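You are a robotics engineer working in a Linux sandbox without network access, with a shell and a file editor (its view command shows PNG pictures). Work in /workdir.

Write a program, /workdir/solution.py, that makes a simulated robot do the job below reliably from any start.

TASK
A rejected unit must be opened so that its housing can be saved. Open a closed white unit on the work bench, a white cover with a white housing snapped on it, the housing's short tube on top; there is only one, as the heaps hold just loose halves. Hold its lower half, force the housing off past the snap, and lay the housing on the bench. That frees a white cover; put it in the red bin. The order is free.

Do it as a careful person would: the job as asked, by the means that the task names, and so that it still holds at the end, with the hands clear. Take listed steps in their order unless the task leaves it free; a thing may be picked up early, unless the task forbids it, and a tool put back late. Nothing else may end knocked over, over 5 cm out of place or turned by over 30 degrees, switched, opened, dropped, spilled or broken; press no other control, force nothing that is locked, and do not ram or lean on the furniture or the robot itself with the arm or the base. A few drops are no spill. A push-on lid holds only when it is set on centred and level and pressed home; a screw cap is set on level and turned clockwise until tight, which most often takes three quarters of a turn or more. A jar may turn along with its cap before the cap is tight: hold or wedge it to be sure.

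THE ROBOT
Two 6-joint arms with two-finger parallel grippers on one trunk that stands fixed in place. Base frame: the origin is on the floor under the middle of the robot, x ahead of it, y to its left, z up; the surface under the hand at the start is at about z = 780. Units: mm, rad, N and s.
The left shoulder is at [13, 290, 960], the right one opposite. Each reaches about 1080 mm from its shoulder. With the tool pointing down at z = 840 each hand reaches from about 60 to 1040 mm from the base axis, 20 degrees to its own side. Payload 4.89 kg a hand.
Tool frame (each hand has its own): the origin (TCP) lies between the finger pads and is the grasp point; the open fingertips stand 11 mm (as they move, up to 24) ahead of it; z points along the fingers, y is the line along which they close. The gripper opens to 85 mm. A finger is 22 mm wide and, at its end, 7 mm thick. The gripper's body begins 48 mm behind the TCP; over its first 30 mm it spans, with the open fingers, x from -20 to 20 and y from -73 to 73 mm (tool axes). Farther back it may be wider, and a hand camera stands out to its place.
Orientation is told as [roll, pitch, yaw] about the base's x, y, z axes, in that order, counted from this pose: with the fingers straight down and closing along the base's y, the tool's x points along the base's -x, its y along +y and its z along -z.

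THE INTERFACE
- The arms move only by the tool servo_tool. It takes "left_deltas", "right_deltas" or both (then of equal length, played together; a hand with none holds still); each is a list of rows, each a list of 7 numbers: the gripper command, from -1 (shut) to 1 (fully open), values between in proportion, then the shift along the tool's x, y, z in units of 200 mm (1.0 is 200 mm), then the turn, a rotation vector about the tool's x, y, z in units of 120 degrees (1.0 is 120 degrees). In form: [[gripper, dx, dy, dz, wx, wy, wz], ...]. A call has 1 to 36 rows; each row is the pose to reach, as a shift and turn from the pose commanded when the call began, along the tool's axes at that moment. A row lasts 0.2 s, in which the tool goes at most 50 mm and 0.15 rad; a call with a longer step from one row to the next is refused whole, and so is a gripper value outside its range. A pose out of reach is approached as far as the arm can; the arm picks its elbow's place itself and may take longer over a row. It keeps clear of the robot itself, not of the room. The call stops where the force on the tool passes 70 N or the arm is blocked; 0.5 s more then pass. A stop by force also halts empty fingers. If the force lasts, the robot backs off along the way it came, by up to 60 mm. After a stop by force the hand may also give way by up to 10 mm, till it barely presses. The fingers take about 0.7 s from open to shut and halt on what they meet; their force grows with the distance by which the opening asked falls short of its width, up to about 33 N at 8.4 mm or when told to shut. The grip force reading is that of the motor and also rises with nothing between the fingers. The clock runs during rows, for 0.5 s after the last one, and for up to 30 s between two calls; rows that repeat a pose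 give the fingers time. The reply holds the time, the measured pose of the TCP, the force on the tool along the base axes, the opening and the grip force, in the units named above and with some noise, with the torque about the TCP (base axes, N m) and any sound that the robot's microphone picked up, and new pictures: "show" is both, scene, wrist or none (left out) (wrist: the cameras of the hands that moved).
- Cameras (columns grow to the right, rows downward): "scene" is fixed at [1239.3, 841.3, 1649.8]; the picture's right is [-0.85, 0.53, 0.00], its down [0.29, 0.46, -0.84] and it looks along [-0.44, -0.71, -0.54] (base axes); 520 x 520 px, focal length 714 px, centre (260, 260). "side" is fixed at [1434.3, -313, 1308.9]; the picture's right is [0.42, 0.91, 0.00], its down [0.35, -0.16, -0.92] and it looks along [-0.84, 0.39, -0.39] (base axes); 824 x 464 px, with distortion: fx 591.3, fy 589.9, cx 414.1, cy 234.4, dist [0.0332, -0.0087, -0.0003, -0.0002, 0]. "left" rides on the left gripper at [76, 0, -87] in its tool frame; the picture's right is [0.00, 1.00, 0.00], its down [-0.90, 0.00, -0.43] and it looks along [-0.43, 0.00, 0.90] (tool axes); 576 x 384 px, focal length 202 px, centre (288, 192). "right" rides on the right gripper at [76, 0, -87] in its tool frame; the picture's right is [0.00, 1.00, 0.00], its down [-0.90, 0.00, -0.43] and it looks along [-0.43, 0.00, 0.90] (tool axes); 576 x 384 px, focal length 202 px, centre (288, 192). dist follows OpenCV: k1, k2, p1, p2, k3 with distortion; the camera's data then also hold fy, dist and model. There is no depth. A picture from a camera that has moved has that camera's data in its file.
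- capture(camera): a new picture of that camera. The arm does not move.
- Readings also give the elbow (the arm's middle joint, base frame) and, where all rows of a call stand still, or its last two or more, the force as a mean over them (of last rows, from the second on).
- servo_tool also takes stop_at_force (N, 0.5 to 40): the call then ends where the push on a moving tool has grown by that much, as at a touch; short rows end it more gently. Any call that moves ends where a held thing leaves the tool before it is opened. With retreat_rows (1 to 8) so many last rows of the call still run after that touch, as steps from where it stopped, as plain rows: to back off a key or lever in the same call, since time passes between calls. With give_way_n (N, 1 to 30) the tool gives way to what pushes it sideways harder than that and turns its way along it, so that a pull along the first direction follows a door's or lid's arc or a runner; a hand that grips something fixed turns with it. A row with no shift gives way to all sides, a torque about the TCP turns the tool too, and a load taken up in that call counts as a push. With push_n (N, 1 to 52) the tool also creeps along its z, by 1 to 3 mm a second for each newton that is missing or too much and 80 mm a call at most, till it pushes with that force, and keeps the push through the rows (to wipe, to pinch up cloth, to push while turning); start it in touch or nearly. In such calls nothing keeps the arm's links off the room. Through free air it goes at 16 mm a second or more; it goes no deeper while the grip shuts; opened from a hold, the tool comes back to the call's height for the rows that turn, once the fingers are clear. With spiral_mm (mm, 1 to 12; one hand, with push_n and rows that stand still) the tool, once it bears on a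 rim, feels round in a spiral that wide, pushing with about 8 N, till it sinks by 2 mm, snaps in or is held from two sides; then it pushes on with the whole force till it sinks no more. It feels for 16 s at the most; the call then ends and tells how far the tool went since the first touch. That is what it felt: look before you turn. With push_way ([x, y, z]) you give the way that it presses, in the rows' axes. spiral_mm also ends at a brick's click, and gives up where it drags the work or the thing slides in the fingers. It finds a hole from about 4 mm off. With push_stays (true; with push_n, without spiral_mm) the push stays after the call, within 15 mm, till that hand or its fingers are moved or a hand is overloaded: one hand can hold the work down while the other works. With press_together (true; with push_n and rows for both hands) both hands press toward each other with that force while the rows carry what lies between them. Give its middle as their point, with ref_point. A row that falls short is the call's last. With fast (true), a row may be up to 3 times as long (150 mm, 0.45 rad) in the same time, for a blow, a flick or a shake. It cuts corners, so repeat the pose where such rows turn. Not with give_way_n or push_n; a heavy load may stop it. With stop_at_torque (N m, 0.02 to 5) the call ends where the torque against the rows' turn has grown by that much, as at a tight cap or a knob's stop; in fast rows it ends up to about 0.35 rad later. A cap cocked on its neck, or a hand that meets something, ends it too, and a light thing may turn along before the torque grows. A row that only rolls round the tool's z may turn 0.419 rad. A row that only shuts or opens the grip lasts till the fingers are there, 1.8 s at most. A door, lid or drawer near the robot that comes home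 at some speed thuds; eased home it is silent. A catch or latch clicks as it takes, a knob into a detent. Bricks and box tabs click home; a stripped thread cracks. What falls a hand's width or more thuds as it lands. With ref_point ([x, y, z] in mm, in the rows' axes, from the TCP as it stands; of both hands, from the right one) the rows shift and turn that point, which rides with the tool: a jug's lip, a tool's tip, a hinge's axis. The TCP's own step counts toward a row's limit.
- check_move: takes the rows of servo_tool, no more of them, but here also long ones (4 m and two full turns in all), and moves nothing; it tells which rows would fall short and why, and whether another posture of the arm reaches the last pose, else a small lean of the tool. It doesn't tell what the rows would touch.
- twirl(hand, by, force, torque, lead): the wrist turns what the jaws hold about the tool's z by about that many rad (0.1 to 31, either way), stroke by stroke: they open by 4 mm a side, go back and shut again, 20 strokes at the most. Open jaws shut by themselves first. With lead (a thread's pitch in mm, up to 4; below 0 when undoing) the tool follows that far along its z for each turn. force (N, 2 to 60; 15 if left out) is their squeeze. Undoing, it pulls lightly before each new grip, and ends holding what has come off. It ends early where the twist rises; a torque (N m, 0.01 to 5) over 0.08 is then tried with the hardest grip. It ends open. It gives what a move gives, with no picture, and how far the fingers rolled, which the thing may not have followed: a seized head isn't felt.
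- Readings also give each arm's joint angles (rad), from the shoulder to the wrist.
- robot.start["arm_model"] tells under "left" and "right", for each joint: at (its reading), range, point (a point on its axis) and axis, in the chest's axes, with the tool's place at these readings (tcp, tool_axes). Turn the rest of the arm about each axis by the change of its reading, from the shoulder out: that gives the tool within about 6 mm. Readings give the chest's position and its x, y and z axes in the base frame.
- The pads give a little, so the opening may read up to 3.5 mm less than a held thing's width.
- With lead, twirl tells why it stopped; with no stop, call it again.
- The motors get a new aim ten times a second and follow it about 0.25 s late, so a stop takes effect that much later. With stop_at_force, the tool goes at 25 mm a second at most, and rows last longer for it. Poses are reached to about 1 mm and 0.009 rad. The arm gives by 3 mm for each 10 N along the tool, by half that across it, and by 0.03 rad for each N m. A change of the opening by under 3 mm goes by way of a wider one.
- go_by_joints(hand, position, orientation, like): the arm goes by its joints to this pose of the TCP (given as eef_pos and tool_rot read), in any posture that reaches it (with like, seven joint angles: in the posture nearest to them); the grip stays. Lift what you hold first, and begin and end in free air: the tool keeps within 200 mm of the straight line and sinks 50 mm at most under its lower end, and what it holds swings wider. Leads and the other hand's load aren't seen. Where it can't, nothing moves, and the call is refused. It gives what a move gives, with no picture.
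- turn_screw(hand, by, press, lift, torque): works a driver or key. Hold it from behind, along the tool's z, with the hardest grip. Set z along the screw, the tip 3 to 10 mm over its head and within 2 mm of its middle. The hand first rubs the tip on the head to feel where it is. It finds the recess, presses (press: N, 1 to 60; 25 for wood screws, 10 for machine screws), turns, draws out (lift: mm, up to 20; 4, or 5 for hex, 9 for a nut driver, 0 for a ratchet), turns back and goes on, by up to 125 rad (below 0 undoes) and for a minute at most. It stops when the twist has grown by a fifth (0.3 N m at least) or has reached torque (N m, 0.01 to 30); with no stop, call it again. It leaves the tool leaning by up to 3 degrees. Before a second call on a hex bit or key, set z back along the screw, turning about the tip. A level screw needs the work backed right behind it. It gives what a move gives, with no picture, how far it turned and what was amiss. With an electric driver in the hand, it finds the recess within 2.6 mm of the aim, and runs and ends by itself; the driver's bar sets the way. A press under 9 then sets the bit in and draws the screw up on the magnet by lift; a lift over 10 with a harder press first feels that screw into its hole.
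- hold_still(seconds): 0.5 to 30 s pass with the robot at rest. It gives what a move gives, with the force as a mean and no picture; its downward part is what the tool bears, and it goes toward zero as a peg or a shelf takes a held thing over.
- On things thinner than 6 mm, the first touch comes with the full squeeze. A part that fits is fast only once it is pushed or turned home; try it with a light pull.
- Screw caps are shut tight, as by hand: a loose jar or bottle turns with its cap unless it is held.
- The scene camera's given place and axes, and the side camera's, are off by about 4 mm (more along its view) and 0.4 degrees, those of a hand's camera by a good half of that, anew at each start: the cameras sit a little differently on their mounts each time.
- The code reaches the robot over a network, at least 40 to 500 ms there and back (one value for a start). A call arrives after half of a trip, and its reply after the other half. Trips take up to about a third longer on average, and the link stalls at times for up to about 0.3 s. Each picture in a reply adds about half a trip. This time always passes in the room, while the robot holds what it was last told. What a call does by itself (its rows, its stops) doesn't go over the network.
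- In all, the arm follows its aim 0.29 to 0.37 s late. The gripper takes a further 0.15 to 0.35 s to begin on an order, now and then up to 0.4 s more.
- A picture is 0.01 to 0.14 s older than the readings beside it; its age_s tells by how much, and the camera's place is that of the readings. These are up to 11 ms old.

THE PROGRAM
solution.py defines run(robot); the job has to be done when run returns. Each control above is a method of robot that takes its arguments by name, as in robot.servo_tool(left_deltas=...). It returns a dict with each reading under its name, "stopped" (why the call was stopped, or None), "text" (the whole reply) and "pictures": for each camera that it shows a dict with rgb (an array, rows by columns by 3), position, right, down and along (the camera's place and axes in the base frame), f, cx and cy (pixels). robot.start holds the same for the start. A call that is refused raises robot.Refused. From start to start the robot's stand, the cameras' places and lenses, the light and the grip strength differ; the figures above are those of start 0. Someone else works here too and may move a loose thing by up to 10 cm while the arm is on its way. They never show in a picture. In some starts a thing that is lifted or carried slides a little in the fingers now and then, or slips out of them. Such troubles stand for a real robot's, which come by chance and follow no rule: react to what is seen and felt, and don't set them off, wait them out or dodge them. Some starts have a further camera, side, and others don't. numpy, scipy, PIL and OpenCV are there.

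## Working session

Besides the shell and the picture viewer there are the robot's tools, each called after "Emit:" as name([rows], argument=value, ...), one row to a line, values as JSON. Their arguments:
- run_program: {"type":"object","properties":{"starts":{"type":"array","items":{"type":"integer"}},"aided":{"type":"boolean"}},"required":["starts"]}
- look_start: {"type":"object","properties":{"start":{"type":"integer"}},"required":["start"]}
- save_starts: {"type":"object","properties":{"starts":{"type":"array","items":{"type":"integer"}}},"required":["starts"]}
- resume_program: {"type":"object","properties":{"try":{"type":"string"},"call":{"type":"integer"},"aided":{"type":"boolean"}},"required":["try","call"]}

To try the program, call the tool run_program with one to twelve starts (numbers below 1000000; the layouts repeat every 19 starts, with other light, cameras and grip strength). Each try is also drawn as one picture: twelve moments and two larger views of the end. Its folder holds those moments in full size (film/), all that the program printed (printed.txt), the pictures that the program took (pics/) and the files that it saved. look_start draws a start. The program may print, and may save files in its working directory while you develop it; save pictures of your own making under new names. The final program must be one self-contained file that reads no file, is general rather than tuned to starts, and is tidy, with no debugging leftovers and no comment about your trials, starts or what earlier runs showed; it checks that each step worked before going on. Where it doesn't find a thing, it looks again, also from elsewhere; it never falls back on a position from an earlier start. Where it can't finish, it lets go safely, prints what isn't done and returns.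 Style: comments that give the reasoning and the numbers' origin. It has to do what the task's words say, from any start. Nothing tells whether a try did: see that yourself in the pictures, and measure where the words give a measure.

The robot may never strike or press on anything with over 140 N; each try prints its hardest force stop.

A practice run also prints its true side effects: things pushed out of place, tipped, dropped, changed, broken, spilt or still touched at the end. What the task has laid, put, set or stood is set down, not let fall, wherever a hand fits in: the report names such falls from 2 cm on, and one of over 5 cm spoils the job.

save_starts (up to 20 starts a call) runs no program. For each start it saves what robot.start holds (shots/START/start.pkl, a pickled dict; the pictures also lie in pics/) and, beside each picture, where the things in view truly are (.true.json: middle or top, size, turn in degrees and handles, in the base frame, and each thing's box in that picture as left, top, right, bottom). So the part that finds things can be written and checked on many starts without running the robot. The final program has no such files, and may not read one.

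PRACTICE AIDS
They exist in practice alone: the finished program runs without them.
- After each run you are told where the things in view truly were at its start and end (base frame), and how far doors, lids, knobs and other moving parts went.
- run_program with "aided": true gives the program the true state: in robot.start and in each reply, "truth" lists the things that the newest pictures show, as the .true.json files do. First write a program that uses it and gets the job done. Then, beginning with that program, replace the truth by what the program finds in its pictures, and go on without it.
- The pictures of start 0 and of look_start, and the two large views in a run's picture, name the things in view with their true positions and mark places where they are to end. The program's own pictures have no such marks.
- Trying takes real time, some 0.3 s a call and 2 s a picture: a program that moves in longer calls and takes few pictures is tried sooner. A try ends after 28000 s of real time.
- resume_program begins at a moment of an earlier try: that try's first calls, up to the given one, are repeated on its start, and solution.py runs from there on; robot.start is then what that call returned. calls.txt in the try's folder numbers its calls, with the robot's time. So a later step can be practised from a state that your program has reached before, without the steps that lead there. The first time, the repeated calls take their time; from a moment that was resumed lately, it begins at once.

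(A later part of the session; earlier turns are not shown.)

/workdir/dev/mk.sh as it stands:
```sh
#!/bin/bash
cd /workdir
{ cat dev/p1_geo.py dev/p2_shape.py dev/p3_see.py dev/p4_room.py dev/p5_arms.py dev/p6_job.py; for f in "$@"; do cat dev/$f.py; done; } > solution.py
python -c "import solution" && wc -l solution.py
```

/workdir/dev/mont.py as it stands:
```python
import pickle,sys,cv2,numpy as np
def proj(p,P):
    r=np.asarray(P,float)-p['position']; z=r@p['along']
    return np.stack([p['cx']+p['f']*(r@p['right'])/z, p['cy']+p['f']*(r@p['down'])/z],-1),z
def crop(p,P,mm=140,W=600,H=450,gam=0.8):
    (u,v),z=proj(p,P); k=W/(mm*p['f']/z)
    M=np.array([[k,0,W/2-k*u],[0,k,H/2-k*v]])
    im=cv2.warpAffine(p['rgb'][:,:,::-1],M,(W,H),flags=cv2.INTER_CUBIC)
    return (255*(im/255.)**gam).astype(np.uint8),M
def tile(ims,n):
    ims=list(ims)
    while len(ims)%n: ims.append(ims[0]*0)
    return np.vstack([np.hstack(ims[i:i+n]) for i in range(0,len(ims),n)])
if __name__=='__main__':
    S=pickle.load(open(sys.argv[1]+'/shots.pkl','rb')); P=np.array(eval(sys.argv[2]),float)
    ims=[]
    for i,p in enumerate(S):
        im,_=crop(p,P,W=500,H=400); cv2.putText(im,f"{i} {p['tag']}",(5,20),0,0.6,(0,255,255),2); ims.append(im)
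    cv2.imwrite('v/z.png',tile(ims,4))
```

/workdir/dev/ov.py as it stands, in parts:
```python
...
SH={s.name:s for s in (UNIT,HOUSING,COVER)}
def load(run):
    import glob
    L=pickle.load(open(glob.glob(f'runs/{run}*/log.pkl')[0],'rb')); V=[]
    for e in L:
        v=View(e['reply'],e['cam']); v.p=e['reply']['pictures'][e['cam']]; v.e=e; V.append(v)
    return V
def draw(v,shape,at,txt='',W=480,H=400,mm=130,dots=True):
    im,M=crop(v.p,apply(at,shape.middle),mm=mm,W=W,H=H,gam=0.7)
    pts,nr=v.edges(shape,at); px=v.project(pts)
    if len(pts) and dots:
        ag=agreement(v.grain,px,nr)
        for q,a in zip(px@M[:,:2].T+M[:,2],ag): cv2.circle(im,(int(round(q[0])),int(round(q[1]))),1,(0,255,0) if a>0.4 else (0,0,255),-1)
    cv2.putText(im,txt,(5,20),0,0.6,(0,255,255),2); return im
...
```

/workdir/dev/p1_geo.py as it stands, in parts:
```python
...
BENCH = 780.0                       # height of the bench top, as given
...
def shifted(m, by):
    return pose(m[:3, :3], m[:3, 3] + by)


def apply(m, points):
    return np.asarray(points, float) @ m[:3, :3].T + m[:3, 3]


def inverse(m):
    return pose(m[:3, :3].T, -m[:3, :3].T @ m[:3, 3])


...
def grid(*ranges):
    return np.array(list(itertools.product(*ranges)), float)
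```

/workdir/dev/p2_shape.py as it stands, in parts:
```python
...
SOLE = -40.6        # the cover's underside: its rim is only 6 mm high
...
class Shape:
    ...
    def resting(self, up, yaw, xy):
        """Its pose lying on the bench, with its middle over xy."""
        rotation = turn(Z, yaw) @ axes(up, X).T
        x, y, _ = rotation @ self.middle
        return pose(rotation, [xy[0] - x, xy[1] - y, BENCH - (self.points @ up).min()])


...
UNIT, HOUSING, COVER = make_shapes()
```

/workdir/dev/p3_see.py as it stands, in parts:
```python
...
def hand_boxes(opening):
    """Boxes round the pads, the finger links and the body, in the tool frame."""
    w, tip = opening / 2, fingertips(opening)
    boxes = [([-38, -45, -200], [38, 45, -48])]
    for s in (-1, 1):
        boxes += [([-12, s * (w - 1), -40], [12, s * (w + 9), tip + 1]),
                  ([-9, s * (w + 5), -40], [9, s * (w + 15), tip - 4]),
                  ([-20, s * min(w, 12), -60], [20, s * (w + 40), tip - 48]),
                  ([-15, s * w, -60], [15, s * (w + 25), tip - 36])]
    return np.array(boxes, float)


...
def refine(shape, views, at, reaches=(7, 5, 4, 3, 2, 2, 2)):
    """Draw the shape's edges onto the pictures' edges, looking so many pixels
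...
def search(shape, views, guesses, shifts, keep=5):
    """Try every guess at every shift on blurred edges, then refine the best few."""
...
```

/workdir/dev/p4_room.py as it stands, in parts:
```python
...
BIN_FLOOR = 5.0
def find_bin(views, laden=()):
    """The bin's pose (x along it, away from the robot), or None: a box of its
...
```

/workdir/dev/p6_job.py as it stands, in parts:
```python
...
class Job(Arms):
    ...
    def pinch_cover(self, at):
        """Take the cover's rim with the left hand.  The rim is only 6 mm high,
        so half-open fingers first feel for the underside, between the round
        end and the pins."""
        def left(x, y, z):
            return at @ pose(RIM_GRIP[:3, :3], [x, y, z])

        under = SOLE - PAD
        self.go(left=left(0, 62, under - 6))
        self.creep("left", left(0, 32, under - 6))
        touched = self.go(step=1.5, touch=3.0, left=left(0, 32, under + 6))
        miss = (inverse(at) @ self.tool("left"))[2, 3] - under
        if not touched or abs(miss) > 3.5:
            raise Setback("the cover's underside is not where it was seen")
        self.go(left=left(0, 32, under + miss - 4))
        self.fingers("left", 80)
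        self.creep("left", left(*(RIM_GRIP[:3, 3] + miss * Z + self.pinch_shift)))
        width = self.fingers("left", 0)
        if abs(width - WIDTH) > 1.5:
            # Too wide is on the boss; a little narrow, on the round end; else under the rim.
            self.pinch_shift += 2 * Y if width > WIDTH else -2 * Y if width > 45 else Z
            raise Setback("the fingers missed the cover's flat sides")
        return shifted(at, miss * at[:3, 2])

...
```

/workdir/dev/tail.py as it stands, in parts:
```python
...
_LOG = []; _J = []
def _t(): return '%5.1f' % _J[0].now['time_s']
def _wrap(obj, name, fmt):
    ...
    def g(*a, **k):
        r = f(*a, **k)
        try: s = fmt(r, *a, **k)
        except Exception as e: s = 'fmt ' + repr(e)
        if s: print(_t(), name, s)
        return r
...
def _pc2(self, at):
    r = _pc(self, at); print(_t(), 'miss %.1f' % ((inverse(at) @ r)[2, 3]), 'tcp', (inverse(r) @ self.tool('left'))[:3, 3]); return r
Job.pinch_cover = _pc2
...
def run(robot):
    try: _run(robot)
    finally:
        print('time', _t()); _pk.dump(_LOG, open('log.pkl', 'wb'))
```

View /workdir/v/z.png

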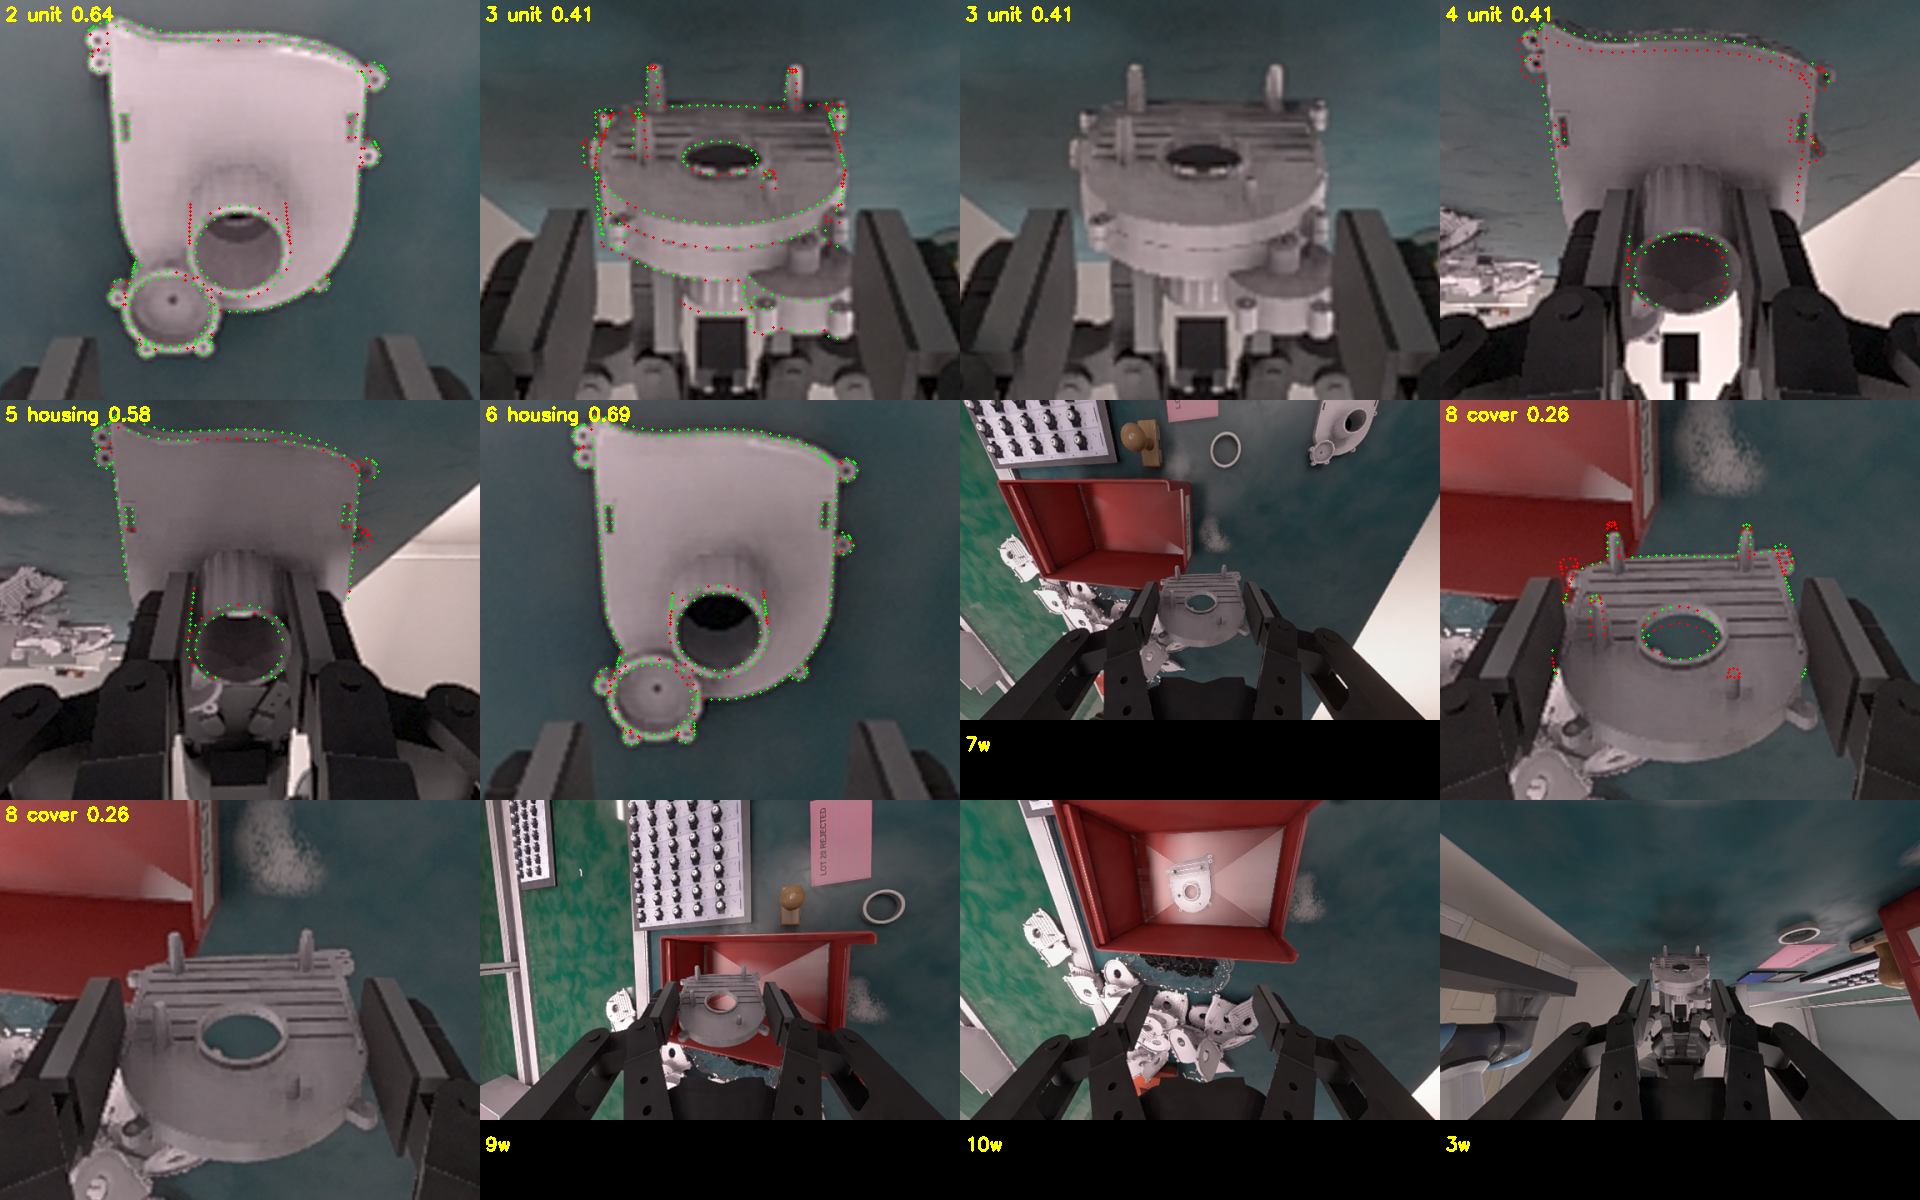

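```bash
cd /workdir; python - <<'E'
s=open('dev/p3_see.py').read()
s=s.replace("boxes = [([-38, -45, -200], [38, 45, -48])]","boxes = [([-38, -38, -200], [38, 38, -78]), ([-20, -40, -78], [20, 40, -48])]")
open('dev/p3_see.py','w').write(s)
s=open('dev/p6_job.py').read()
s=s.replace("abs(miss) > 3.5","abs(miss) > 5")
open('dev/p6_job.py','w').write(s)
s=open('dev/tail.py').read()
s=s.replace("def _t(): return","_print = print; _F = open('dev.txt', 'w')\ndef _dev(*a): _print(*a, file=_F, flush=True)\ndef print(*a): _print(*a); _dev(_t(), '>>', *a)\ndef _t(): return")
s=s.replace("if s: print(_t(), name, s)","if s: _dev(_t(), name, s)").replace("print(_t(), 'miss","_dev(_t(), 'miss").replace("print('time', _t())","_dev('time', _t())")
open('dev/tail.py','w').write(s)
E
dev/mk.sh tail; rm -f dev.txt
```

```text
1096 solution.py
```

Emit:
run_program(starts=[1,2,3,4,5,6,7,8], aided=true)

```text
start 1: the program ran to its end; ended at 107 s after 52 calls; force stops 0; side effects: none; picture: runs/010_start1/film.png
truly, at the start (base frame, mm): plastic cover middle [591.0, -157.0, 789.0], turned -89.0 degrees; reject bin middle [900.0, 115.0, 842.0], turned -90.0 degrees; spray bottle trigger middle [770.0, -354.0, 1005.0], turned to -0.0 degrees (shut 0.0, open 20.0); plastic cover middle [805.0, 367.0, 805.0], turned -71.0 degrees; plastic housing middle [595.0, -147.0, 814.0], turned -89.0 degrees
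truly, at the end (base frame, mm): plastic cover middle [681.0, 84.0, 789.0], turned -50.0 degrees; reject bin middle [900.0, 115.0, 842.0], turned -90.0 degrees; spray bottle trigger middle [770.0, -354.0, 1005.0], turned to -0.0 degrees (shut 0.0, open 20.0); spray bottle middle [770.0, -390.0, 915.0], turned -90.0 degrees; plastic housing middle [575.0, -29.0, 797.0], turned -89.0 degrees
truly, parts that move: spray bottle trigger turns from 0 (shut) to 20 (open) degrees: -0 at the start, -0 to -0 on the way, -0 at the end; ink pad lid turns from 180 (shut) to 0 (open) degrees: -0 at the start, -0 to -0 on the way, -0 at the end
Setback: the cover slipped out of the left hand
Done: housing on the bench, cover in the red bin.

start 2: the program ran to its end; ended at 205 s after 123 calls; force stops 0; side effects: belt cover was dropped, not set down; plastic cover was let fall 19 cm into its place; picture: runs/010_start2/film.png
truly, at the start (base frame, mm): plastic cover middle [541.0, -157.0, 789.0], turned -89.0 degrees; reject bin middle [850.0, 115.0, 842.0], turned -90.0 degrees; spray bottle trigger middle [720.0, -353.0, 1005.0], turned to -0.0 degrees (shut 0.0, open 20.0); plastic housing middle [545.0, -147.0, 814.0], turned -89.0 degrees; spray bottle middle [720.0, -390.0, 915.0], turned -90.0 degrees
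truly, at the end (base frame, mm): plastic cover middle [664.0, 78.0, 789.0], turned 88.0 degrees; reject bin middle [850.0, 115.0, 842.0], turned -90.0 degrees; spray bottle trigger middle [720.0, -353.0, 1005.0], turned to -0.0 degrees (shut 0.0, open 20.0); spray bottle middle [720.0, -390.0, 915.0], turned -90.0 degrees; plastic housing middle [528.0, -26.0, 797.0], turned -90.0 degrees; ink pad middle [729.0, -250.0, 784.0], turned -90.0 degrees
truly, parts that move: spray bottle trigger turns from 0 (shut) to 20 (open) degrees: -0 at the start, -0 to -0 on the way, -0 at the end; ink pad lid turns from 180 (shut) to 0 (open) degrees: -0 at the start, -0 to -0 on the way, -0 at the end
Setback: the cover slipped out of the left hand
Setback: the cover slipped out of the left hand
Setback: the cover slipped out of the left hand
Setback: the bin is out of reach
Setback: the bin is out of reach
Setback: the bin is out of reach
Setback: the bin is out of reach
Setback: the bin is out of reach
Setback: the bin is out of reach
Setback: the bin is out of reach
Setback: the bin is out of reach
Setback: the bin is out of reach
Could not set down what the hand holds: the cover slipped out of the left hand
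Not done: putting the cover in the red bin

start 3: the program ran to its end; ended at 269 s after 166 calls; force stops 0; side effects: none; picture: runs/010_start3/film.png
truly, at the start (base frame, mm): plastic cover middle [641.0, -157.0, 789.0], turned -89.0 degrees; reject bin middle [950.0, 115.0, 842.0], turned -90.0 degrees; spray bottle trigger middle [820.0, -354.0, 1005.0], turned to -0.0 degrees (shut 0.0, open 20.0)
truly, at the end (base frame, mm): plastic cover middle [656.0, 189.0, 789.0], turned -88.0 degrees; reject bin middle [950.0, 115.0, 842.0], turned -90.0 degrees; spray bottle trigger middle [820.0, -354.0, 1005.0], turned to -0.0 degrees (shut 0.0, open 20.0); plastic housing middle [597.0, -61.0, 797.0], turned -86.0 degrees
truly, parts that move: spray bottle trigger turns from 0 (shut) to 20 (open) degrees: -0 at the start, -0 to -0 on the way, -0 at the end; ink pad lid turns from 180 (shut) to 0 (open) degrees: -0 at the start, -0 to -0 on the way, -0 at the end; top bench drawer unit drawer slides from 0 (shut) to 455 (open) mm: 0 at the start, 0 to 0 on the way, 0 at the end
Setback: the unit sits badly in the fingers; taking it afresh
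Setback: the housing slipped out of the right hand
Setback: stopped in row 3 (right hand): the held thing left the tool; the commanded pose is now the measured one
Setback: the cover slipped out of the left hand
Setback: the housing slipped out of the right hand
Setback: stopped in row 2 (right hand): the held thing left the tool; the commanded pose is now the measured one
Setback: the cover slipped out of the left hand
Setback: the bin is out of reach
Setback: the bin is out of reach
Setback: the bin is out of reach
Setback: the bin is out of reach
Setback: the bin is out of reach
Not done: putting the cover in the red bin

start 4: the program ran to its end; ended at 98 s after 59 calls; force stops 0; side effects: none; picture: runs/010_start4/film.png
truly, at the start (base frame, mm): plastic cover middle [591.0, -157.0, 789.0], turned -89.0 degrees; reject bin middle [900.0, 115.0, 842.0], turned -90.0 degrees; spray bottle trigger middle [770.0, -353.0, 1005.0], turned to -0.0 degrees (shut 0.0, open 20.0); plastic housing middle [595.0, -147.0, 814.0], turned -89.0 degrees; spray bottle middle [770.0, -390.0, 915.0], turned -90.0 degrees; ink pad middle [779.0, -250.0, 784.0], turned -90.0 degrees; lot card middle [785.0, -105.0, 781.0], turned -87.0 degrees; empty tape core middle [730.0, 0.0, 785.0], turned -90.0 degrees
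truly, at the end (base frame, mm): plastic cover middle [915.0, 112.0, 794.0], turned -93.0 degrees; reject bin middle [900.0, 115.0, 842.0], turned -90.0 degrees; spray bottle trigger middle [770.0, -353.0, 1005.0], turned to -0.0 degrees (shut 0.0, open 20.0); spray bottle middle [770.0, -390.0, 915.0], turned -90.0 degrees; plastic housing middle [579.0, -25.0, 797.0], turned -90.0 degrees
truly, parts that move: spray bottle trigger turns from 0 (shut) to 20 (open) degrees: -0 at the start, -0 to -0 on the way, -0 at the end; ink pad lid turns from 180 (shut) to 0 (open) degrees: -0 at the start, -0 to -0 on the way, -0 at the end
Done: housing on the bench, cover in the red bin.

start 5: the program ran to its end; ended at 130 s after 60 calls; force stops 0; side effects: none; picture: runs/010_start5/film.png
truly, at the start (base frame, mm): plastic cover middle [541.0, -157.0, 789.0], turned -89.0 degrees; reject bin middle [850.0, 115.0, 842.0], turned -90.0 degrees; spray bottle trigger middle [720.0, -353.0, 1005.0], turned to -0.0 degrees (shut 0.0, open 20.0); plastic housing middle [545.0, -147.0, 814.0], turned -89.0 degrees
truly, at the end (base frame, mm): plastic cover middle [858.0, 113.0, 794.0], turned -96.0 degrees; reject bin middle [850.0, 115.0, 842.0], turned -90.0 degrees; spray bottle trigger middle [720.0, -353.0, 1005.0], turned to -0.0 degrees (shut 0.0, open 20.0); spray bottle middle [720.0, -390.0, 915.0], turned -90.0 degrees; plastic housing middle [530.0, -27.0, 797.0], turned -91.0 degrees; ink pad middle [729.0, -250.0, 784.0], turned -90.0 degrees
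truly, parts that move: spray bottle trigger turns from 0 (shut) to 20 (open) degrees: -0 at the start, -0 to -0 on the way, -0 at the end; ink pad lid turns from 180 (shut) to 0 (open) degrees: -0 at the start, -0 to -0 on the way, -0 at the end; top bench drawer unit drawer slides from 0 (shut) to 455 (open) mm: 0 at the start, 0 to 0 on the way, 0 at the end
Done: housing on the bench, cover in the red bin.

start 6: the program ran to its end; ended at 134 s after 67 calls; force stops 0; side effects: none; picture: runs/010_start6/film.png
truly, at the start (base frame, mm): plastic cover middle [641.0, -157.0, 789.0], turned -89.0 degrees; reject bin middle [950.0, 115.0, 842.0], turned -90.0 degrees; spray bottle trigger middle [820.0, -353.0, 1005.0], turned to -0.0 degrees (shut 0.0, open 20.0); plastic housing middle [645.0, -147.0, 814.0], turned -89.0 degrees
truly, at the end (base frame, mm): plastic cover middle [675.0, 217.0, 789.0], turned 91.0 degrees; reject bin middle [950.0, 115.0, 842.0], turned -90.0 degrees; spray bottle trigger middle [820.0, -353.0, 1005.0], turned to -0.0 degrees (shut 0.0, open 20.0)
truly, parts that move: spray bottle trigger turns from 0 (shut) to 20 (open) degrees: -0 at the start, -0 to -0 on the way, -0 at the end; ink pad lid turns from 180 (shut) to 0 (open) degrees: -0 at the start, -0 to -0 on the way, -0 at the end
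Setback: the cover slipped out of the left hand
Setback: the cover slipped out of the left hand
Done: housing on the bench, cover in the red bin.

start 7: the program ran to its end; ended at 115 s after 64 calls; force stops 0; side effects: none; picture: runs/010_start7/film.png
truly, at the start (base frame, mm): plastic cover middle [591.0, -157.0, 789.0], turned -89.0 degrees; reject bin middle [900.0, 115.0, 842.0], turned -90.0 degrees; spray bottle trigger middle [770.0, -353.0, 1005.0], turned to -0.0 degrees (shut 0.0, open 20.0); plastic housing middle [595.0, -147.0, 814.0], turned -89.0 degrees; spray bottle middle [770.0, -390.0, 915.0], turned -90.0 degrees
truly, at the end (base frame, mm): plastic cover middle [925.0, 108.0, 794.0], turned -94.0 degrees; reject bin middle [900.0, 115.0, 842.0], turned -90.0 degrees; spray bottle trigger middle [770.0, -353.0, 1005.0], turned to -0.0 degrees (shut 0.0, open 20.0); spray bottle middle [770.0, -390.0, 915.0], turned -90.0 degrees; plastic housing middle [577.0, -24.0, 797.0], turned -89.0 degrees
truly, parts that move: spray bottle trigger turns from 0 (shut) to 20 (open) degrees: -0 at the start, -0 to -0 on the way, -0 at the end; ink pad lid turns from 180 (shut) to 0 (open) degrees: -0 at the start, -0 to -0 on the way, -0 at the end
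Done: housing on the bench, cover in the red bin.

start 8: the program ran to its end; ended at 95 s after 52 calls; force stops 0; side effects: none; picture: runs/010_start8/film.png
truly, at the start (base frame, mm): plastic cover middle [541.0, -157.0, 789.0], turned -89.0 degrees; reject bin middle [850.0, 115.0, 842.0], turned -90.0 degrees; spray bottle trigger middle [720.0, -353.0, 1005.0], turned to -0.0 degrees (shut 0.0, open 20.0); plastic housing middle [545.0, -147.0, 814.0], turned -89.0 degrees; spray bottle middle [720.0, -390.0, 915.0], turned -90.0 degrees; ink pad middle [729.0, -250.0, 784.0], turned -90.0 degrees
truly, at the end (base frame, mm): plastic cover middle [672.0, 76.0, 789.0], turned 42.0 degrees; reject bin middle [850.0, 115.0, 842.0], turned -90.0 degrees; spray bottle trigger middle [720.0, -353.0, 1005.0], turned to -0.0 degrees (shut 0.0, open 20.0); spray bottle middle [720.0, -390.0, 915.0], turned -90.0 degrees; plastic housing middle [526.0, -24.0, 797.0], turned -92.0 degrees; ink pad middle [729.0, -250.0, 784.0], turned -90.0 degrees
truly, parts that move: spray bottle trigger turns from 0 (shut) to 20 (open) degrees: -0 at the start, -0 to -0 on the way, -0 at the end; ink pad lid turns from 180 (shut) to 0 (open) degrees: -0 at the start, -0 to -0 on the way, -0 at the end; top bench drawer unit drawer slides from 0 (shut) to 455 (open) mm: 0 at the start, 0 to 0 on the way, 0 at the end
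Setback: the cover slipped out of the left hand
Done: housing on the bench, cover in the red bin.
```

```bash
cd /workdir; for s in 1 8 6 2; do echo == $s; cut -c1-150 runs/010_start$s/dev.txt | grep -v "out of reach" | head -44 | tail -n +3; done
```

```text
== 1
 11.2 search unit v[2] 0.67 [ 597.7 -140.7  827.6] n[13.4 16.  97.8] u[ 99.1  -1.2 -13.4]
 20.5 fingers right 25.6
 33.4 search unit v[3, 4] 0.43 [576.  -11.8 869.8] n[  2.8 -69.8  71.5] u[99.9  3.3 -0.7]
 33.4 check_hold right True off [-1.   0.1 -0.8] rot [-1.5  0.8 -0.9]
 56.7 fingers left 64.3
 56.7 miss 1.2 tcp [  0.2   8.6 -48.5]
 63.2 pull pop True
 67.1 search housing v[5] 0.65 [577.2 -37.7 894.5] n[  1.4 -70.7  70.7] u[100.    1.8  -0.1]
 67.1 check_hold right True off [-0.6 -1.3  0.1] rot [-0.8  0.1 -0.5]
 75.6 lower_onto right True -2.5
 79.8 search housing v[6] 0.70 [576.2 -24.7 810.9] n[ -0.7  -1.  100. ] u[100.    2.    0.7]
 96.5 >> Setback: the cover slipped out of the left hand
101.4 find_bin v[7] [902.3 115.8] -0.1
101.4 white_in_bin 8908
106.7 >> Done: housing on the bench, cover in the red bin.
time 106.7
== 8
 10.2 search unit v[2] 0.66 [ 550.1 -140.8  829. ] n[13.6 15.8 97.8] u[ 99.1  -0.6 -13.6]
 16.5 fingers right 25.6
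 28.3 search unit v[3, 4] 0.48 [529.4 -12.  869.4] n[ -2.9 -67.5  73.7] u[99.9 -0.9  3.2]
 28.3 check_hold right True off [-0.8 -0.8 -1.1] rot [ 1.7  2.4 -0.7]
 46.7 fingers left 63.7
 46.7 miss 1.6 tcp [ -0.9  10.1 -47.4]
 51.0 pull pop True
 54.5 search housing v[5] 0.61 [529.3 -34.1 892.2] n[ -6.2 -69.3  71.8] u[99.8 -3.8  4.9]
 54.5 check_hold right True off [-0.7 -0.7 -0.2] rot [ 3.6  0.8 -0.2]
 62.0 lower_onto right True -0.8
 65.9 search housing v[6] 0.66 [528.8 -20.3 812.1] n[ -0.4  -0.5 100. ] u[100.   -3.    0.4]
 81.5 find_bin v[7] [842.3 117.7] -0.7
 81.5 search cover v[8] 0.36 [686.5 164.1 992.1] n[ 2.  99.7 -7.3] u[-98.4   0.7 -17.6]
 81.5 check_hold left True off [-2.5 -0.6  5.5] rot [0.1 4.3 0.2]
 81.5 plan_bin [842.   89.7 850. ] z[ -0.4 -34.2 -94. ]
 85.8 >> Setback: the cover slipped out of the left hand
 89.9 find_bin v[9] [855.6 115.4] 0.3
 89.9 white_in_bin 13480
 94.6 >> Done: housing on the bench, cover in the red bin.
time  94.6
== 6
 11.1 search unit v[2] 0.64 [ 649.9 -139.3  829.3] n[14.  16.1 97.7] u[ 99.   -1.2 -14. ]
 21.2 fingers right 25.3
 33.6 search unit v[3, 4] 0.44 [627.9 -10.8 868.5] n[ -2.3 -68.1  73.2] u[99.9  0.2  3.3]
 33.6 check_hold right True off [-0.4 -1.   0. ] rot [ 1.2  2.  -1.3]
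 56.8 fingers left 64.0
 56.8 miss 3.2 tcp [ -0.6   9.4 -47.1]
 63.1 pull pop True
 66.9 search housing v[5] 0.62 [628.4 -37.2 895.2] n[ -2.6 -68.8  72.6] u[99.9 -0.3  3.2]
 66.9 check_hold right True off [-0.9 -1.8 -0.1] rot [ 1.5  1.5 -1. ]
 75.2 lower_onto right True -1.5
 79.3 search housing v[6] 0.66 [628.2 -24.1 812.2] n[ -0.5  -0.6 100. ] u[100.   -0.5   0.5]
 88.8 >> Setback: the cover slipped out of the left hand
 95.2 find_bin v[7] [960.3 111.1] 1.6
 95.2 search cover v[7, 8] 0.48 [647.3 197.5 826.7] n[ 15.2 -12.2  98.1] u[ 22.1 -96.3 -15.4]
 95.2 search housing v[7, 8] 0.31 [649.6 198.2 814.3] n[ 32.3 -12.5  93.8] u[ 20.2 -95.9 -19.7]
105.8 search cover v[9] 0.59 [645.6 198.3 830.8] n[18.1 -7.5 98.1] u[ 23.9 -96.4 -11.8]
114.9 fingers left 64.0
123.8 >> Setback: the cover slipped out of the left hand
128.7 find_bin v[10] [953.  114.9] 0.8
128.7 white_in_bin 8480
134.0 >> Done: housing on the bench, cover in the red bin.
time 134.0
== 2
  9.2 search unit v[2] 0.67 [ 548.6 -138.5  834. ] n[14.4 15.1 97.8] u[ 99.   -1.3 -14.4]
 17.1 fingers right 25.7
 28.5 search unit v[3, 4] 0.45 [529.1  -9.  865.1] n[ -1.3 -65.8  75.3] u[100.   -1.3   0.6]
 28.5 check_hold right True off [-1.4 -0.2  4.4] rot [ 0.6  3.8 -0.1]
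 47.7 fingers left 64.2
 47.7 miss 1.3 tcp [ -0.7   8.6 -47.6]
 53.0 pull pop True
 56.3 search housing v[5] 0.68 [529.4 -38.1 893.8] n[  0.7 -70.4  71.1] u[100.    0.8  -0.2]
 56.3 check_hold right True off [-0.2 -0.6  0.1] rot [-0.6  0.2 -0.6]
 63.0 lower_onto right True 3.3
 66.6 search housing v[6] 0.68 [528.3 -20.5 817.7] n[ -0.5  -0.9 100. ] u[100.    0.4   0.5]
 75.3 >> Setback: the cover slipped out of the left hand
 81.6 find_bin v[7] [848.6 104.8] -2.8
 81.6 search cover v[7, 8] 0.44 [462.7 238.6 749.5] n[  1.7   3.  -99.9] u[46.8 88.3  3.4]
 81.6 search housing v[7, 8] 0.27 [457.1 238.8 815.1] n[-14.3   1.   99. ] u[-41.3 -90.9  -5. ]
 89.9 search cover v[9] 0.57 [460.3 236.8 743.2] n[  -1.9    1.7 -100. ] u[46.2 88.7  0.7]
 97.3 fingers left 64.2
 99.5 >> Setback: the cover slipped out of the left hand
105.8 find_bin v[10] [851.3 107.8] -2.2
105.8 search cover v[10, 11] 0.42 [468.4 238.5 749.4] n[  2.1   3.4 -99.9] u[46.7 88.3  4. ]
105.8 search housing v[10, 11] 0.24 [458.3 242.5 816.1] n[ 9.5 -4.6 99.4] u[49.8 86.7 -0.7]
114.2 search cover v[12] 0.58 [466.4 236.1 742.8] n[  -0.9    1.4 -100. ] u[47.1 88.2  0.8]
123.0 fingers left 63.9
130.7 >> Setback: the cover slipped out of the left hand
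136.0 find_bin v[13] [855.  105.3] -2.4
136.0 search cover v[13, 14] 0.49 [460.   89.4 830.4] n[19.4 -9.8 97.6] u[ 31.2 -93.7 -15.7]
136.0 search housing v[13, 14] 0.26 [458.7  90.7 823.1] n[19.9 -7.5 97.7] u[ 29.9 -94.5 -13.3]
145.1 search cover v[15] 0.61 [458.4  87.5 828.6] n[20.2 -8.3 97.6] u[ 28.3 -94.9 -13.9]
152.6 fingers left 63.9
159.8 find_bin v[16] [842.3 114.6] -0.2
159.8 search cover v[17] 0.37 [ 677.   110.8 1034.3] n[-5.9 21.3 97.5] u[99.7 -4.1  7. ]
159.8 check_hold left True off [-4.9  0.5 23.6] rot [138.1   8.8 110.6]
164.1 find_bin v[18] [841.6 114.2] -0.6
164.1 search cover v[19] 0.40 [ 662.2  120.  1035.5] n[-1.8 18.8 98.2] u[99.9 -3.5  2.5]
164.1 check_hold left True off [-5.7  1.7 22.9] rot [134.   10.5 110.8]
168.6 find_bin v[20] [840.5 113. ] 0.3
168.6 search cover v[21] 0.45 [ 666.7  118.9 1038. ] n[ 8.7 13.  98.8] u[99.6  2.  -9. ]
168.6 check_hold left True off [-6.7  3.6 19.4] rot [126.   13.5 110.6]
173.2 find_bin v[22] [840.3 112.5] 0.4
173.2 search cover v[23] 0.45 [ 665.   116.3 1038.2] n[ 9.3 13.2 98.7] u[99.5  1.6 -9.6]
173.2 check_hold left True off [-6.6  3.4 19.4] rot [126.   14.  110.3]
177.7 find_bin v[24] [841.3 114.1] -0.2
```

```bash
cd /workdir; for s in 1 8; do echo == $s; tail -n 14 runs/010_start$s/calls.txt | cut -c1-260; done
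```

```text
== 1
39 75.6 s servo_tool
40 77.5 s servo_tool
41 79.8 s servo_tool
42 80.3 s capture
43 82.6 s servo_tool
44 86.7 s servo_tool
45 89.1 s servo_tool
46 92.9 s servo_tool
47 96.5 s servo_tool
48 98.7 s servo_tool
49 99.2 s check_move
50 101.4 s servo_tool
51 101.9 s capture
52 106.7 s servo_tool
== 8
39 68.2 s servo_tool
40 71.9 s servo_tool
41 74.0 s servo_tool
42 77.9 s servo_tool
43 81.5 s servo_tool
44 81.8 s capture
45 82.6 s capture
46 83.7 s check_move
47 85.8 s servo_tool
48 88.1 s servo_tool
49 88.3 s check_move
50 89.9 s servo_tool
51 90.2 s capture
52 94.6 s servo_tool
```

```bash
cd /workdir; cut -c1-150 runs/010_start3/dev.txt | grep -v "out of reach" | head -56 | tail -n +3; for s in 4 5 7; do grep "check_hold left\|lower_onto left\|miss" runs/010_start$s/dev.txt; done; python - <<'E'
import sys; sys.argv=['x']
exec(open('dev/ov.py').read().split("if __name__")[0])
ims=[]
for run,ks in (('010_start8',[8]),('010_start4',[8]),('010_start5',[8]),('010_start7',[8]),('010_start2',[9,12,17,23])):
    V=load(run)
    for k in ks:
        v=V[k]; n,at,sc=v.e['fits'][-1]; ims.append(draw(v,SH[n],at,f'{run} {k} {sc:.2f} {v.e["reply"]["left_opening"]}',dots=False))
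cv2.imwrite('v/z.png',tile(ims,4))
E
```

```text
  9.0 search unit v[2] 0.68 [ 646.3 -140.5  831.7] n[13.5 16.4 97.7] u[ 99.1  -1.4 -13.5]
 16.3 fingers right 25.5
 27.5 search unit v[3, 4] 0.52 [626.8  -3.6 854.5] n[ -2.7 -81.   58.6] u[99.9 -0.7  3.7]
 27.5 check_hold right True off [ 3.3  0.9 15.5] rot [ 1.3 -9.3 -1.8]
 31.8 search unit v[5] 0.65 [626.6  -5.3 854.7] n[ -1.9 -83.6  54.9] u[99.9 -0.1  3.2]
 31.8 check_hold right True off [ 4.5  0.9 13.9] rot [  1.  -11.9  -1.8]
 39.4 lower_onto right True 0.3
 42.8 >> Setback: the unit sits badly in the fingers; taking it afresh
 49.2 find_bin v[6] [962.  107.5] -1.5
 49.2 search unit v[6, 7] 0.51 [633.8  21.5 829.7] n[10.5 12.8 98.6] u[ 99.3   3.5 -11. ]
 57.5 search unit v[8] 0.70 [632.5  23.1 831.5] n[12.9 16.1 97.8] u[ 99.1   1.1 -13.3]
 64.8 fingers right 25.7
 75.2 search unit v[9, 10] 0.49 [611.   -9.8 867.2] n[ -0.2 -67.8  73.5] u[100.    0.4   0.7]
 75.2 check_hold right True off [-2.4  1.3  2.5] rot [ 0.2  2.3 -0.3]
 91.5 fingers left 64.1
 91.5 miss 1.5 tcp [  0.6   9.1 -47.6]
 95.3 pull pop True
 98.5 search housing v[11] 0.64 [610.4 -33.  892. ] n[ -0.9 -69.1  72.3] u[100.   -0.4   0.8]
 98.5 check_hold right True off [-2.   1.7  0.9] rot [ 0.7  1.3 -0. ]
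101.6 >> Setback: the housing slipped out of the right hand
102.6 >> Setback: stopped in row 3 (right hand): the held thing left the tool; the commanded pose is now the measured one
107.4 >> Setback: the cover slipped out of the left hand
113.1 find_bin v[12] None
113.1 search housing v[12, 13] 0.54 [614.9 -22.7 813.2] n[ -2.3  -1.2 100. ] u[99.8  6.5  2.3]
113.1 search cover v[12, 13] 0.36 [616.2 -21.3 823.5] n[  0.   -2.3 100. ] u[100.   -2.9  -0.1]
122.8 search housing v[14] 0.69 [612.6 -22.1 814.3] n[ -0.8  -0.4 100. ] u[99.8  5.9  0.9]
130.3 fingers right 25.7
131.8 search housing v[15] 0.72 [611.4 -22.9 845. ] n[ -0.3  -1.8 100. ] u[99.8  6.5  0.4]
131.8 check_hold right True off [ 0.6  1.3 -1. ] rot [ 0.1 -0.9 -0.2]
133.8 >> Setback: the housing slipped out of the right hand
134.7 >> Setback: stopped in row 2 (right hand): the held thing left the tool; the commanded pose is now the measured one
140.4 find_bin v[16] None
140.4 search housing v[16, 17] 0.53 [602.3 -50.7 813.9] n[ -1.4  -1.5 100. ] u[99.7  7.1  1.5]
140.4 search cover v[16, 17] 0.37 [603.1 -50.1 823.6] n[-1.4 -3.3 99.9] u[100.   -1.1   1.3]
150.0 search housing v[18] 0.65 [599.9 -49.9 814.5] n[ -0.7  -1.1 100. ] u[99.8  6.7  0.7]
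157.5 fingers right 25.6
159.0 search housing v[19] 0.71 [599.4 -50.4 845.2] n[  0.1  -1.9 100. ] u[99.7  7.2  0. ]
159.0 check_hold right True off [ 0.1  0.9 -1. ] rot [-0.7 -0.6 -0.1]
164.4 lower_onto right True 0.5
168.0 search housing v[20] 0.67 [595.8 -56.7 814.5] n[ -0.7  -1.  100. ] u[99.8  6.5  0.7]
175.5 find_bin v[21] [961.3 107.9] -0.1
175.5 search cover v[21, 22] 0.48 [565.  205.9 821.1] n[  1.5  -2.4 100. ] u[-62.8 -77.8  -0.9]
175.5 search housing v[21, 22] 0.26 [552.2 215.4 812.8] n[ 0.2 -5.4 99.9] u[71.4 69.9  3.6]
183.9 search cover v[23] 0.46 [566.9 211.1 821. ] n[12.2  6.5 99. ] u[-64.3 -75.5  12.8]
183.9 search cover v[23] 0.53 [562.7 207.5 743.5] n[  -0.3    2.2 -100. ] u[69.7 71.7  1.4]
186.6 search cover v[24] 0.57 [562.3 206.7 743.5] n[  -1.3    0.7 -100. ] u[70.  71.4 -0.4]
194.8 fingers left 64.1
200.6 >> Setback: the cover slipped out of the left hand
205.0 find_bin v[25] [957.5 110.8] 0.9
205.0 search cover v[25, 26] 0.48 [518.4 210.7 830.2] n[11.2  8.6 99. ] u[ 96.8 -23.3  -8.9]
205.0 search housing v[25, 26] 0.25 [515.9 213.  815.8] n[ 9.6 24.  96.6] u[ 97.3 -22.7  -4.1]
213.5 search cover v[27] 0.53 [519.9 212.9 829.7] n[16.2 12.6 97.9] u[ 95.8 -25.9 -12.5]
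221.4 fingers left 64.0
227.8 find_bin v[28] [946.2 117.4] -0.3
 43.4 miss 3.9 tcp [  0.2   9.1 -46.9]
 75.2 check_hold left True off [3.3 1.2 0.5] rot [ 0.1  1.8 -0.2]
 88.0 lower_onto left True 0.2
 59.2 miss 4.8 tcp [ -0.1   8.9 -47.6]
100.3 check_hold left True off [-1.1 -1.3  2.4] rot [0.5 7.4 0.7]
116.5 lower_onto left True 0.6
 48.3 miss 1.3 tcp [  0.6   9.  -47.5]
 85.3 check_hold left True off [-1.3 -1.3  2.3] rot [-0.   5.6  0.6]
 90.5 check_hold left True off [-0.6 -1.3  1.4] rot [-0.3  0.7  0.3]
103.9 lower_onto left True -2.3
```

View /workdir/v/z.png

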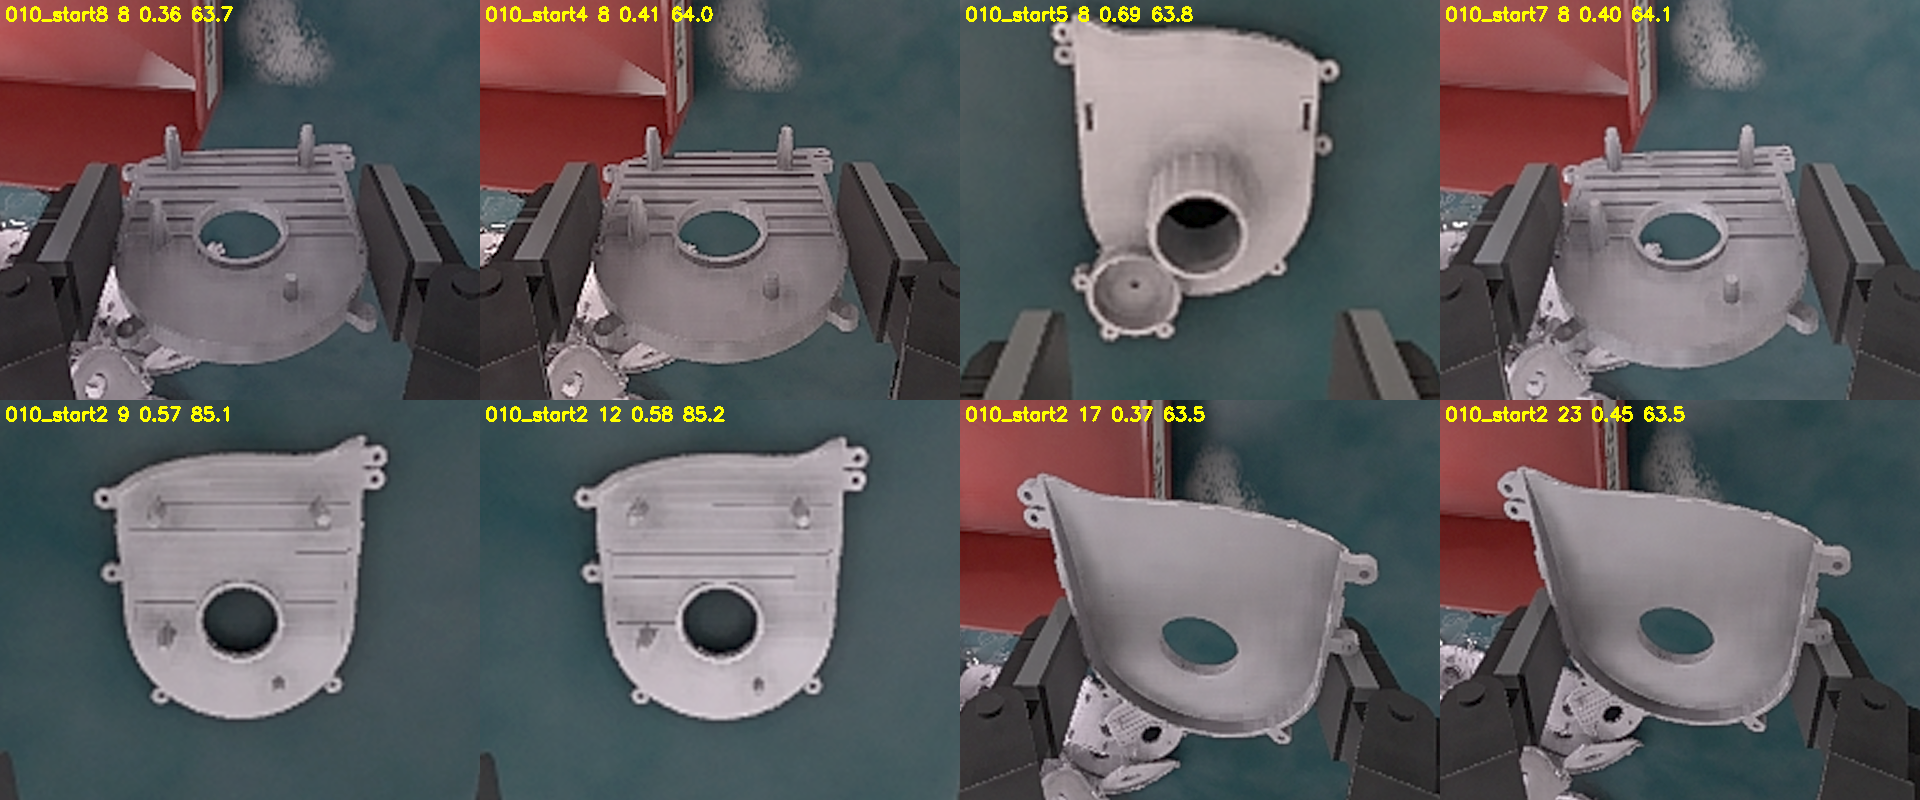

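```bash
cd /workdir; cat > dev/t5.py <<'E'
import re,glob
exec(open('dev/ov.py').read().split("if __name__")[0])
for run in ['009_start0']+[f'010_start{i}' for i in range(1,9)]:
    V=load(run); txt=open(glob.glob(f'runs/{run}/dev.txt')[0] if run[:3]!='009' else f'runs/{run}/printed.txt').read()
    miss=float(re.search(r'miss (\S+)',txt).group(1))
    k=max(i for i,v in enumerate(V[:-1]) if v.camera=='left' and v.e['fits'] and v.e['fits'][0][0]=='unit' and v.e['load']==['right'])
    at=V[k].e['fits'][0][1]; true=shifted(at,miss*at[:3,2])
    hov=[v for v in V[:k] if v.camera=='right' and not v.e['load']][-1]
    out=[]
    for vs in ([V[k+1]],[V[k]],V[k:k+2]):
        f,sc=refine(UNIT,vs,true); f,sc=refine(UNIT,vs,f)
        d=apply(inverse(true)@f,[0,5,SOLE])-[0,5,SOLE]; out.append(f"{sc:.2f} {np.round(d,1)} {np.degrees(Rotation.from_matrix(true[:3,:3].T@f[:3,:3]).as_rotvec()).round(1)}")
    print(run,miss,' | '.join(out))
print()
for run in ['009_start0']+[f'010_start{i}' for i in (1,4,5,6,7,8)]:
    V=load(run); v=V[-1]; b=find_bin([v]); t=time.time()
    best=[]
    guesses=[b@shifted(COVER.resting(up,yaw,(x,0)),[0,0,BIN_FLOOR-BENCH]) for up in COVER.rests for yaw in range(0,360,15) for x in (-50,0,50)]
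    at,sc=search(COVER,[v],guesses,grid(range(-28,29,4),range(-36,37,4),[0])@b[:3,:3].T)
    print(run,round(sc,2),apply(at,COVER.middle),at[:3,2],round(time.time()-t,1))
E
python dev/t5.py
```

```text
009_start0 3.2 0.45 [-1.4 -0.3 -0.4] [2.2 0.3 0.1] | 0.42 [ 0.7 -0.  -3.3] [0.2 0.7 0.5] | 0.42 [-0.3 -0.1 -2.9] [0.3 0.3 0.5]
010_start1 1.2 0.49 [ 2.2  0.8 -2.2] [ 0.7 -0.9 -1.1] | 0.42 [-1.7  1.2 -1.1] [-1.1 -1.2 -0.5] | 0.40 [-0.1  1.  -1.8] [-0.3  0.1  0.3]
010_start2 1.3 0.64 [-0.1  1.2  3. ] [ 3.5  0.6 -0.9] | 0.41 [ 0.2 -3.4 -1.7] [1.8 0.2 1.2] | 0.45 [-0.2 -0.1 -1.2] [0.2 0.2 0.3]
010_start3 1.5 0.61 [-0.   0.4  0.3] [ 1.6 -0.3 -0.5] | 0.43 [ 0.2 -0.5 -2. ] [-0.4  0.2  0.6] | 0.49 [-0.1 -0.4 -1.2] [-0.1 -0.1  0.1]
010_start4 3.9 0.61 [ 0.3  0.3 -3.9] [ 1.2 -0.1 -0.6] | 0.39 [-0.2 -1.  -2.6] [-1.1 -0.4  1.2] | 0.47 [ 0.   0.  -3.9] [-0.   0.1 -0. ]
010_start5 4.8 0.39 [-0.3 -1.  -0.3] [1.2 0.2 0.1] | 0.14 [ 0.   3.4 -1.3] [-2.1  1.5  1.3] | 0.24 [-0.3 -0.5  0. ] [0.4 0.6 0.4]
010_start6 3.2 0.54 [ 1.5  0.2 -2.6] [ 0.8 -0.9 -0.9] | 0.39 [-1.1 -0.5 -3. ] [-0.1  0.1  0.4] | 0.45 [-0.  -0.3 -3. ] [-0.   0.1  0.1]
010_start7 1.3 0.60 [-0.1  0.4 -0.9] [ 0.9  0.1 -0.6] | 0.44 [ 0.4  0.4 -1.5] [-0.6 -0.1  0.7] | 0.50 [-0.   0.  -1.3] [-0.1 -0.1  0.1]
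010_start8 1.6 0.61 [ 1.8  1.2 -2.5] [ 1.5 -1.7 -0.9] | 0.45 [-0.9 -3.2  0.5] [ 0.4 -0.2  0.3] | 0.48 [ 0.1  0.1 -1.7] [-0.  -0.1 -0.1]

009_start0 0.42 [968.39 120.43 778.03] [-0.02  0.04  1.  ] 2.9
010_start1 0.18 [939.45  81.94 798.26] [-0.11  0.18  0.98] 3.0
010_start4 0.39 [914.75 109.35 791.06] [ 0.07 -0.08 -0.99] 3.0
010_start5 0.13 [902.74 152.1  763.68] [0.07 0.23 0.97] 2.8
010_start6 0.13 [985.89 143.98 796.53] [0.28 0.05 0.96] 3.1
010_start7 0.45 [927.36 107.99 777.65] [-0.01  0.07  1.  ] 3.1
010_start8 0.2 [777.7   94.48 805.02] [0.13 0.02 0.99] 3.2
```

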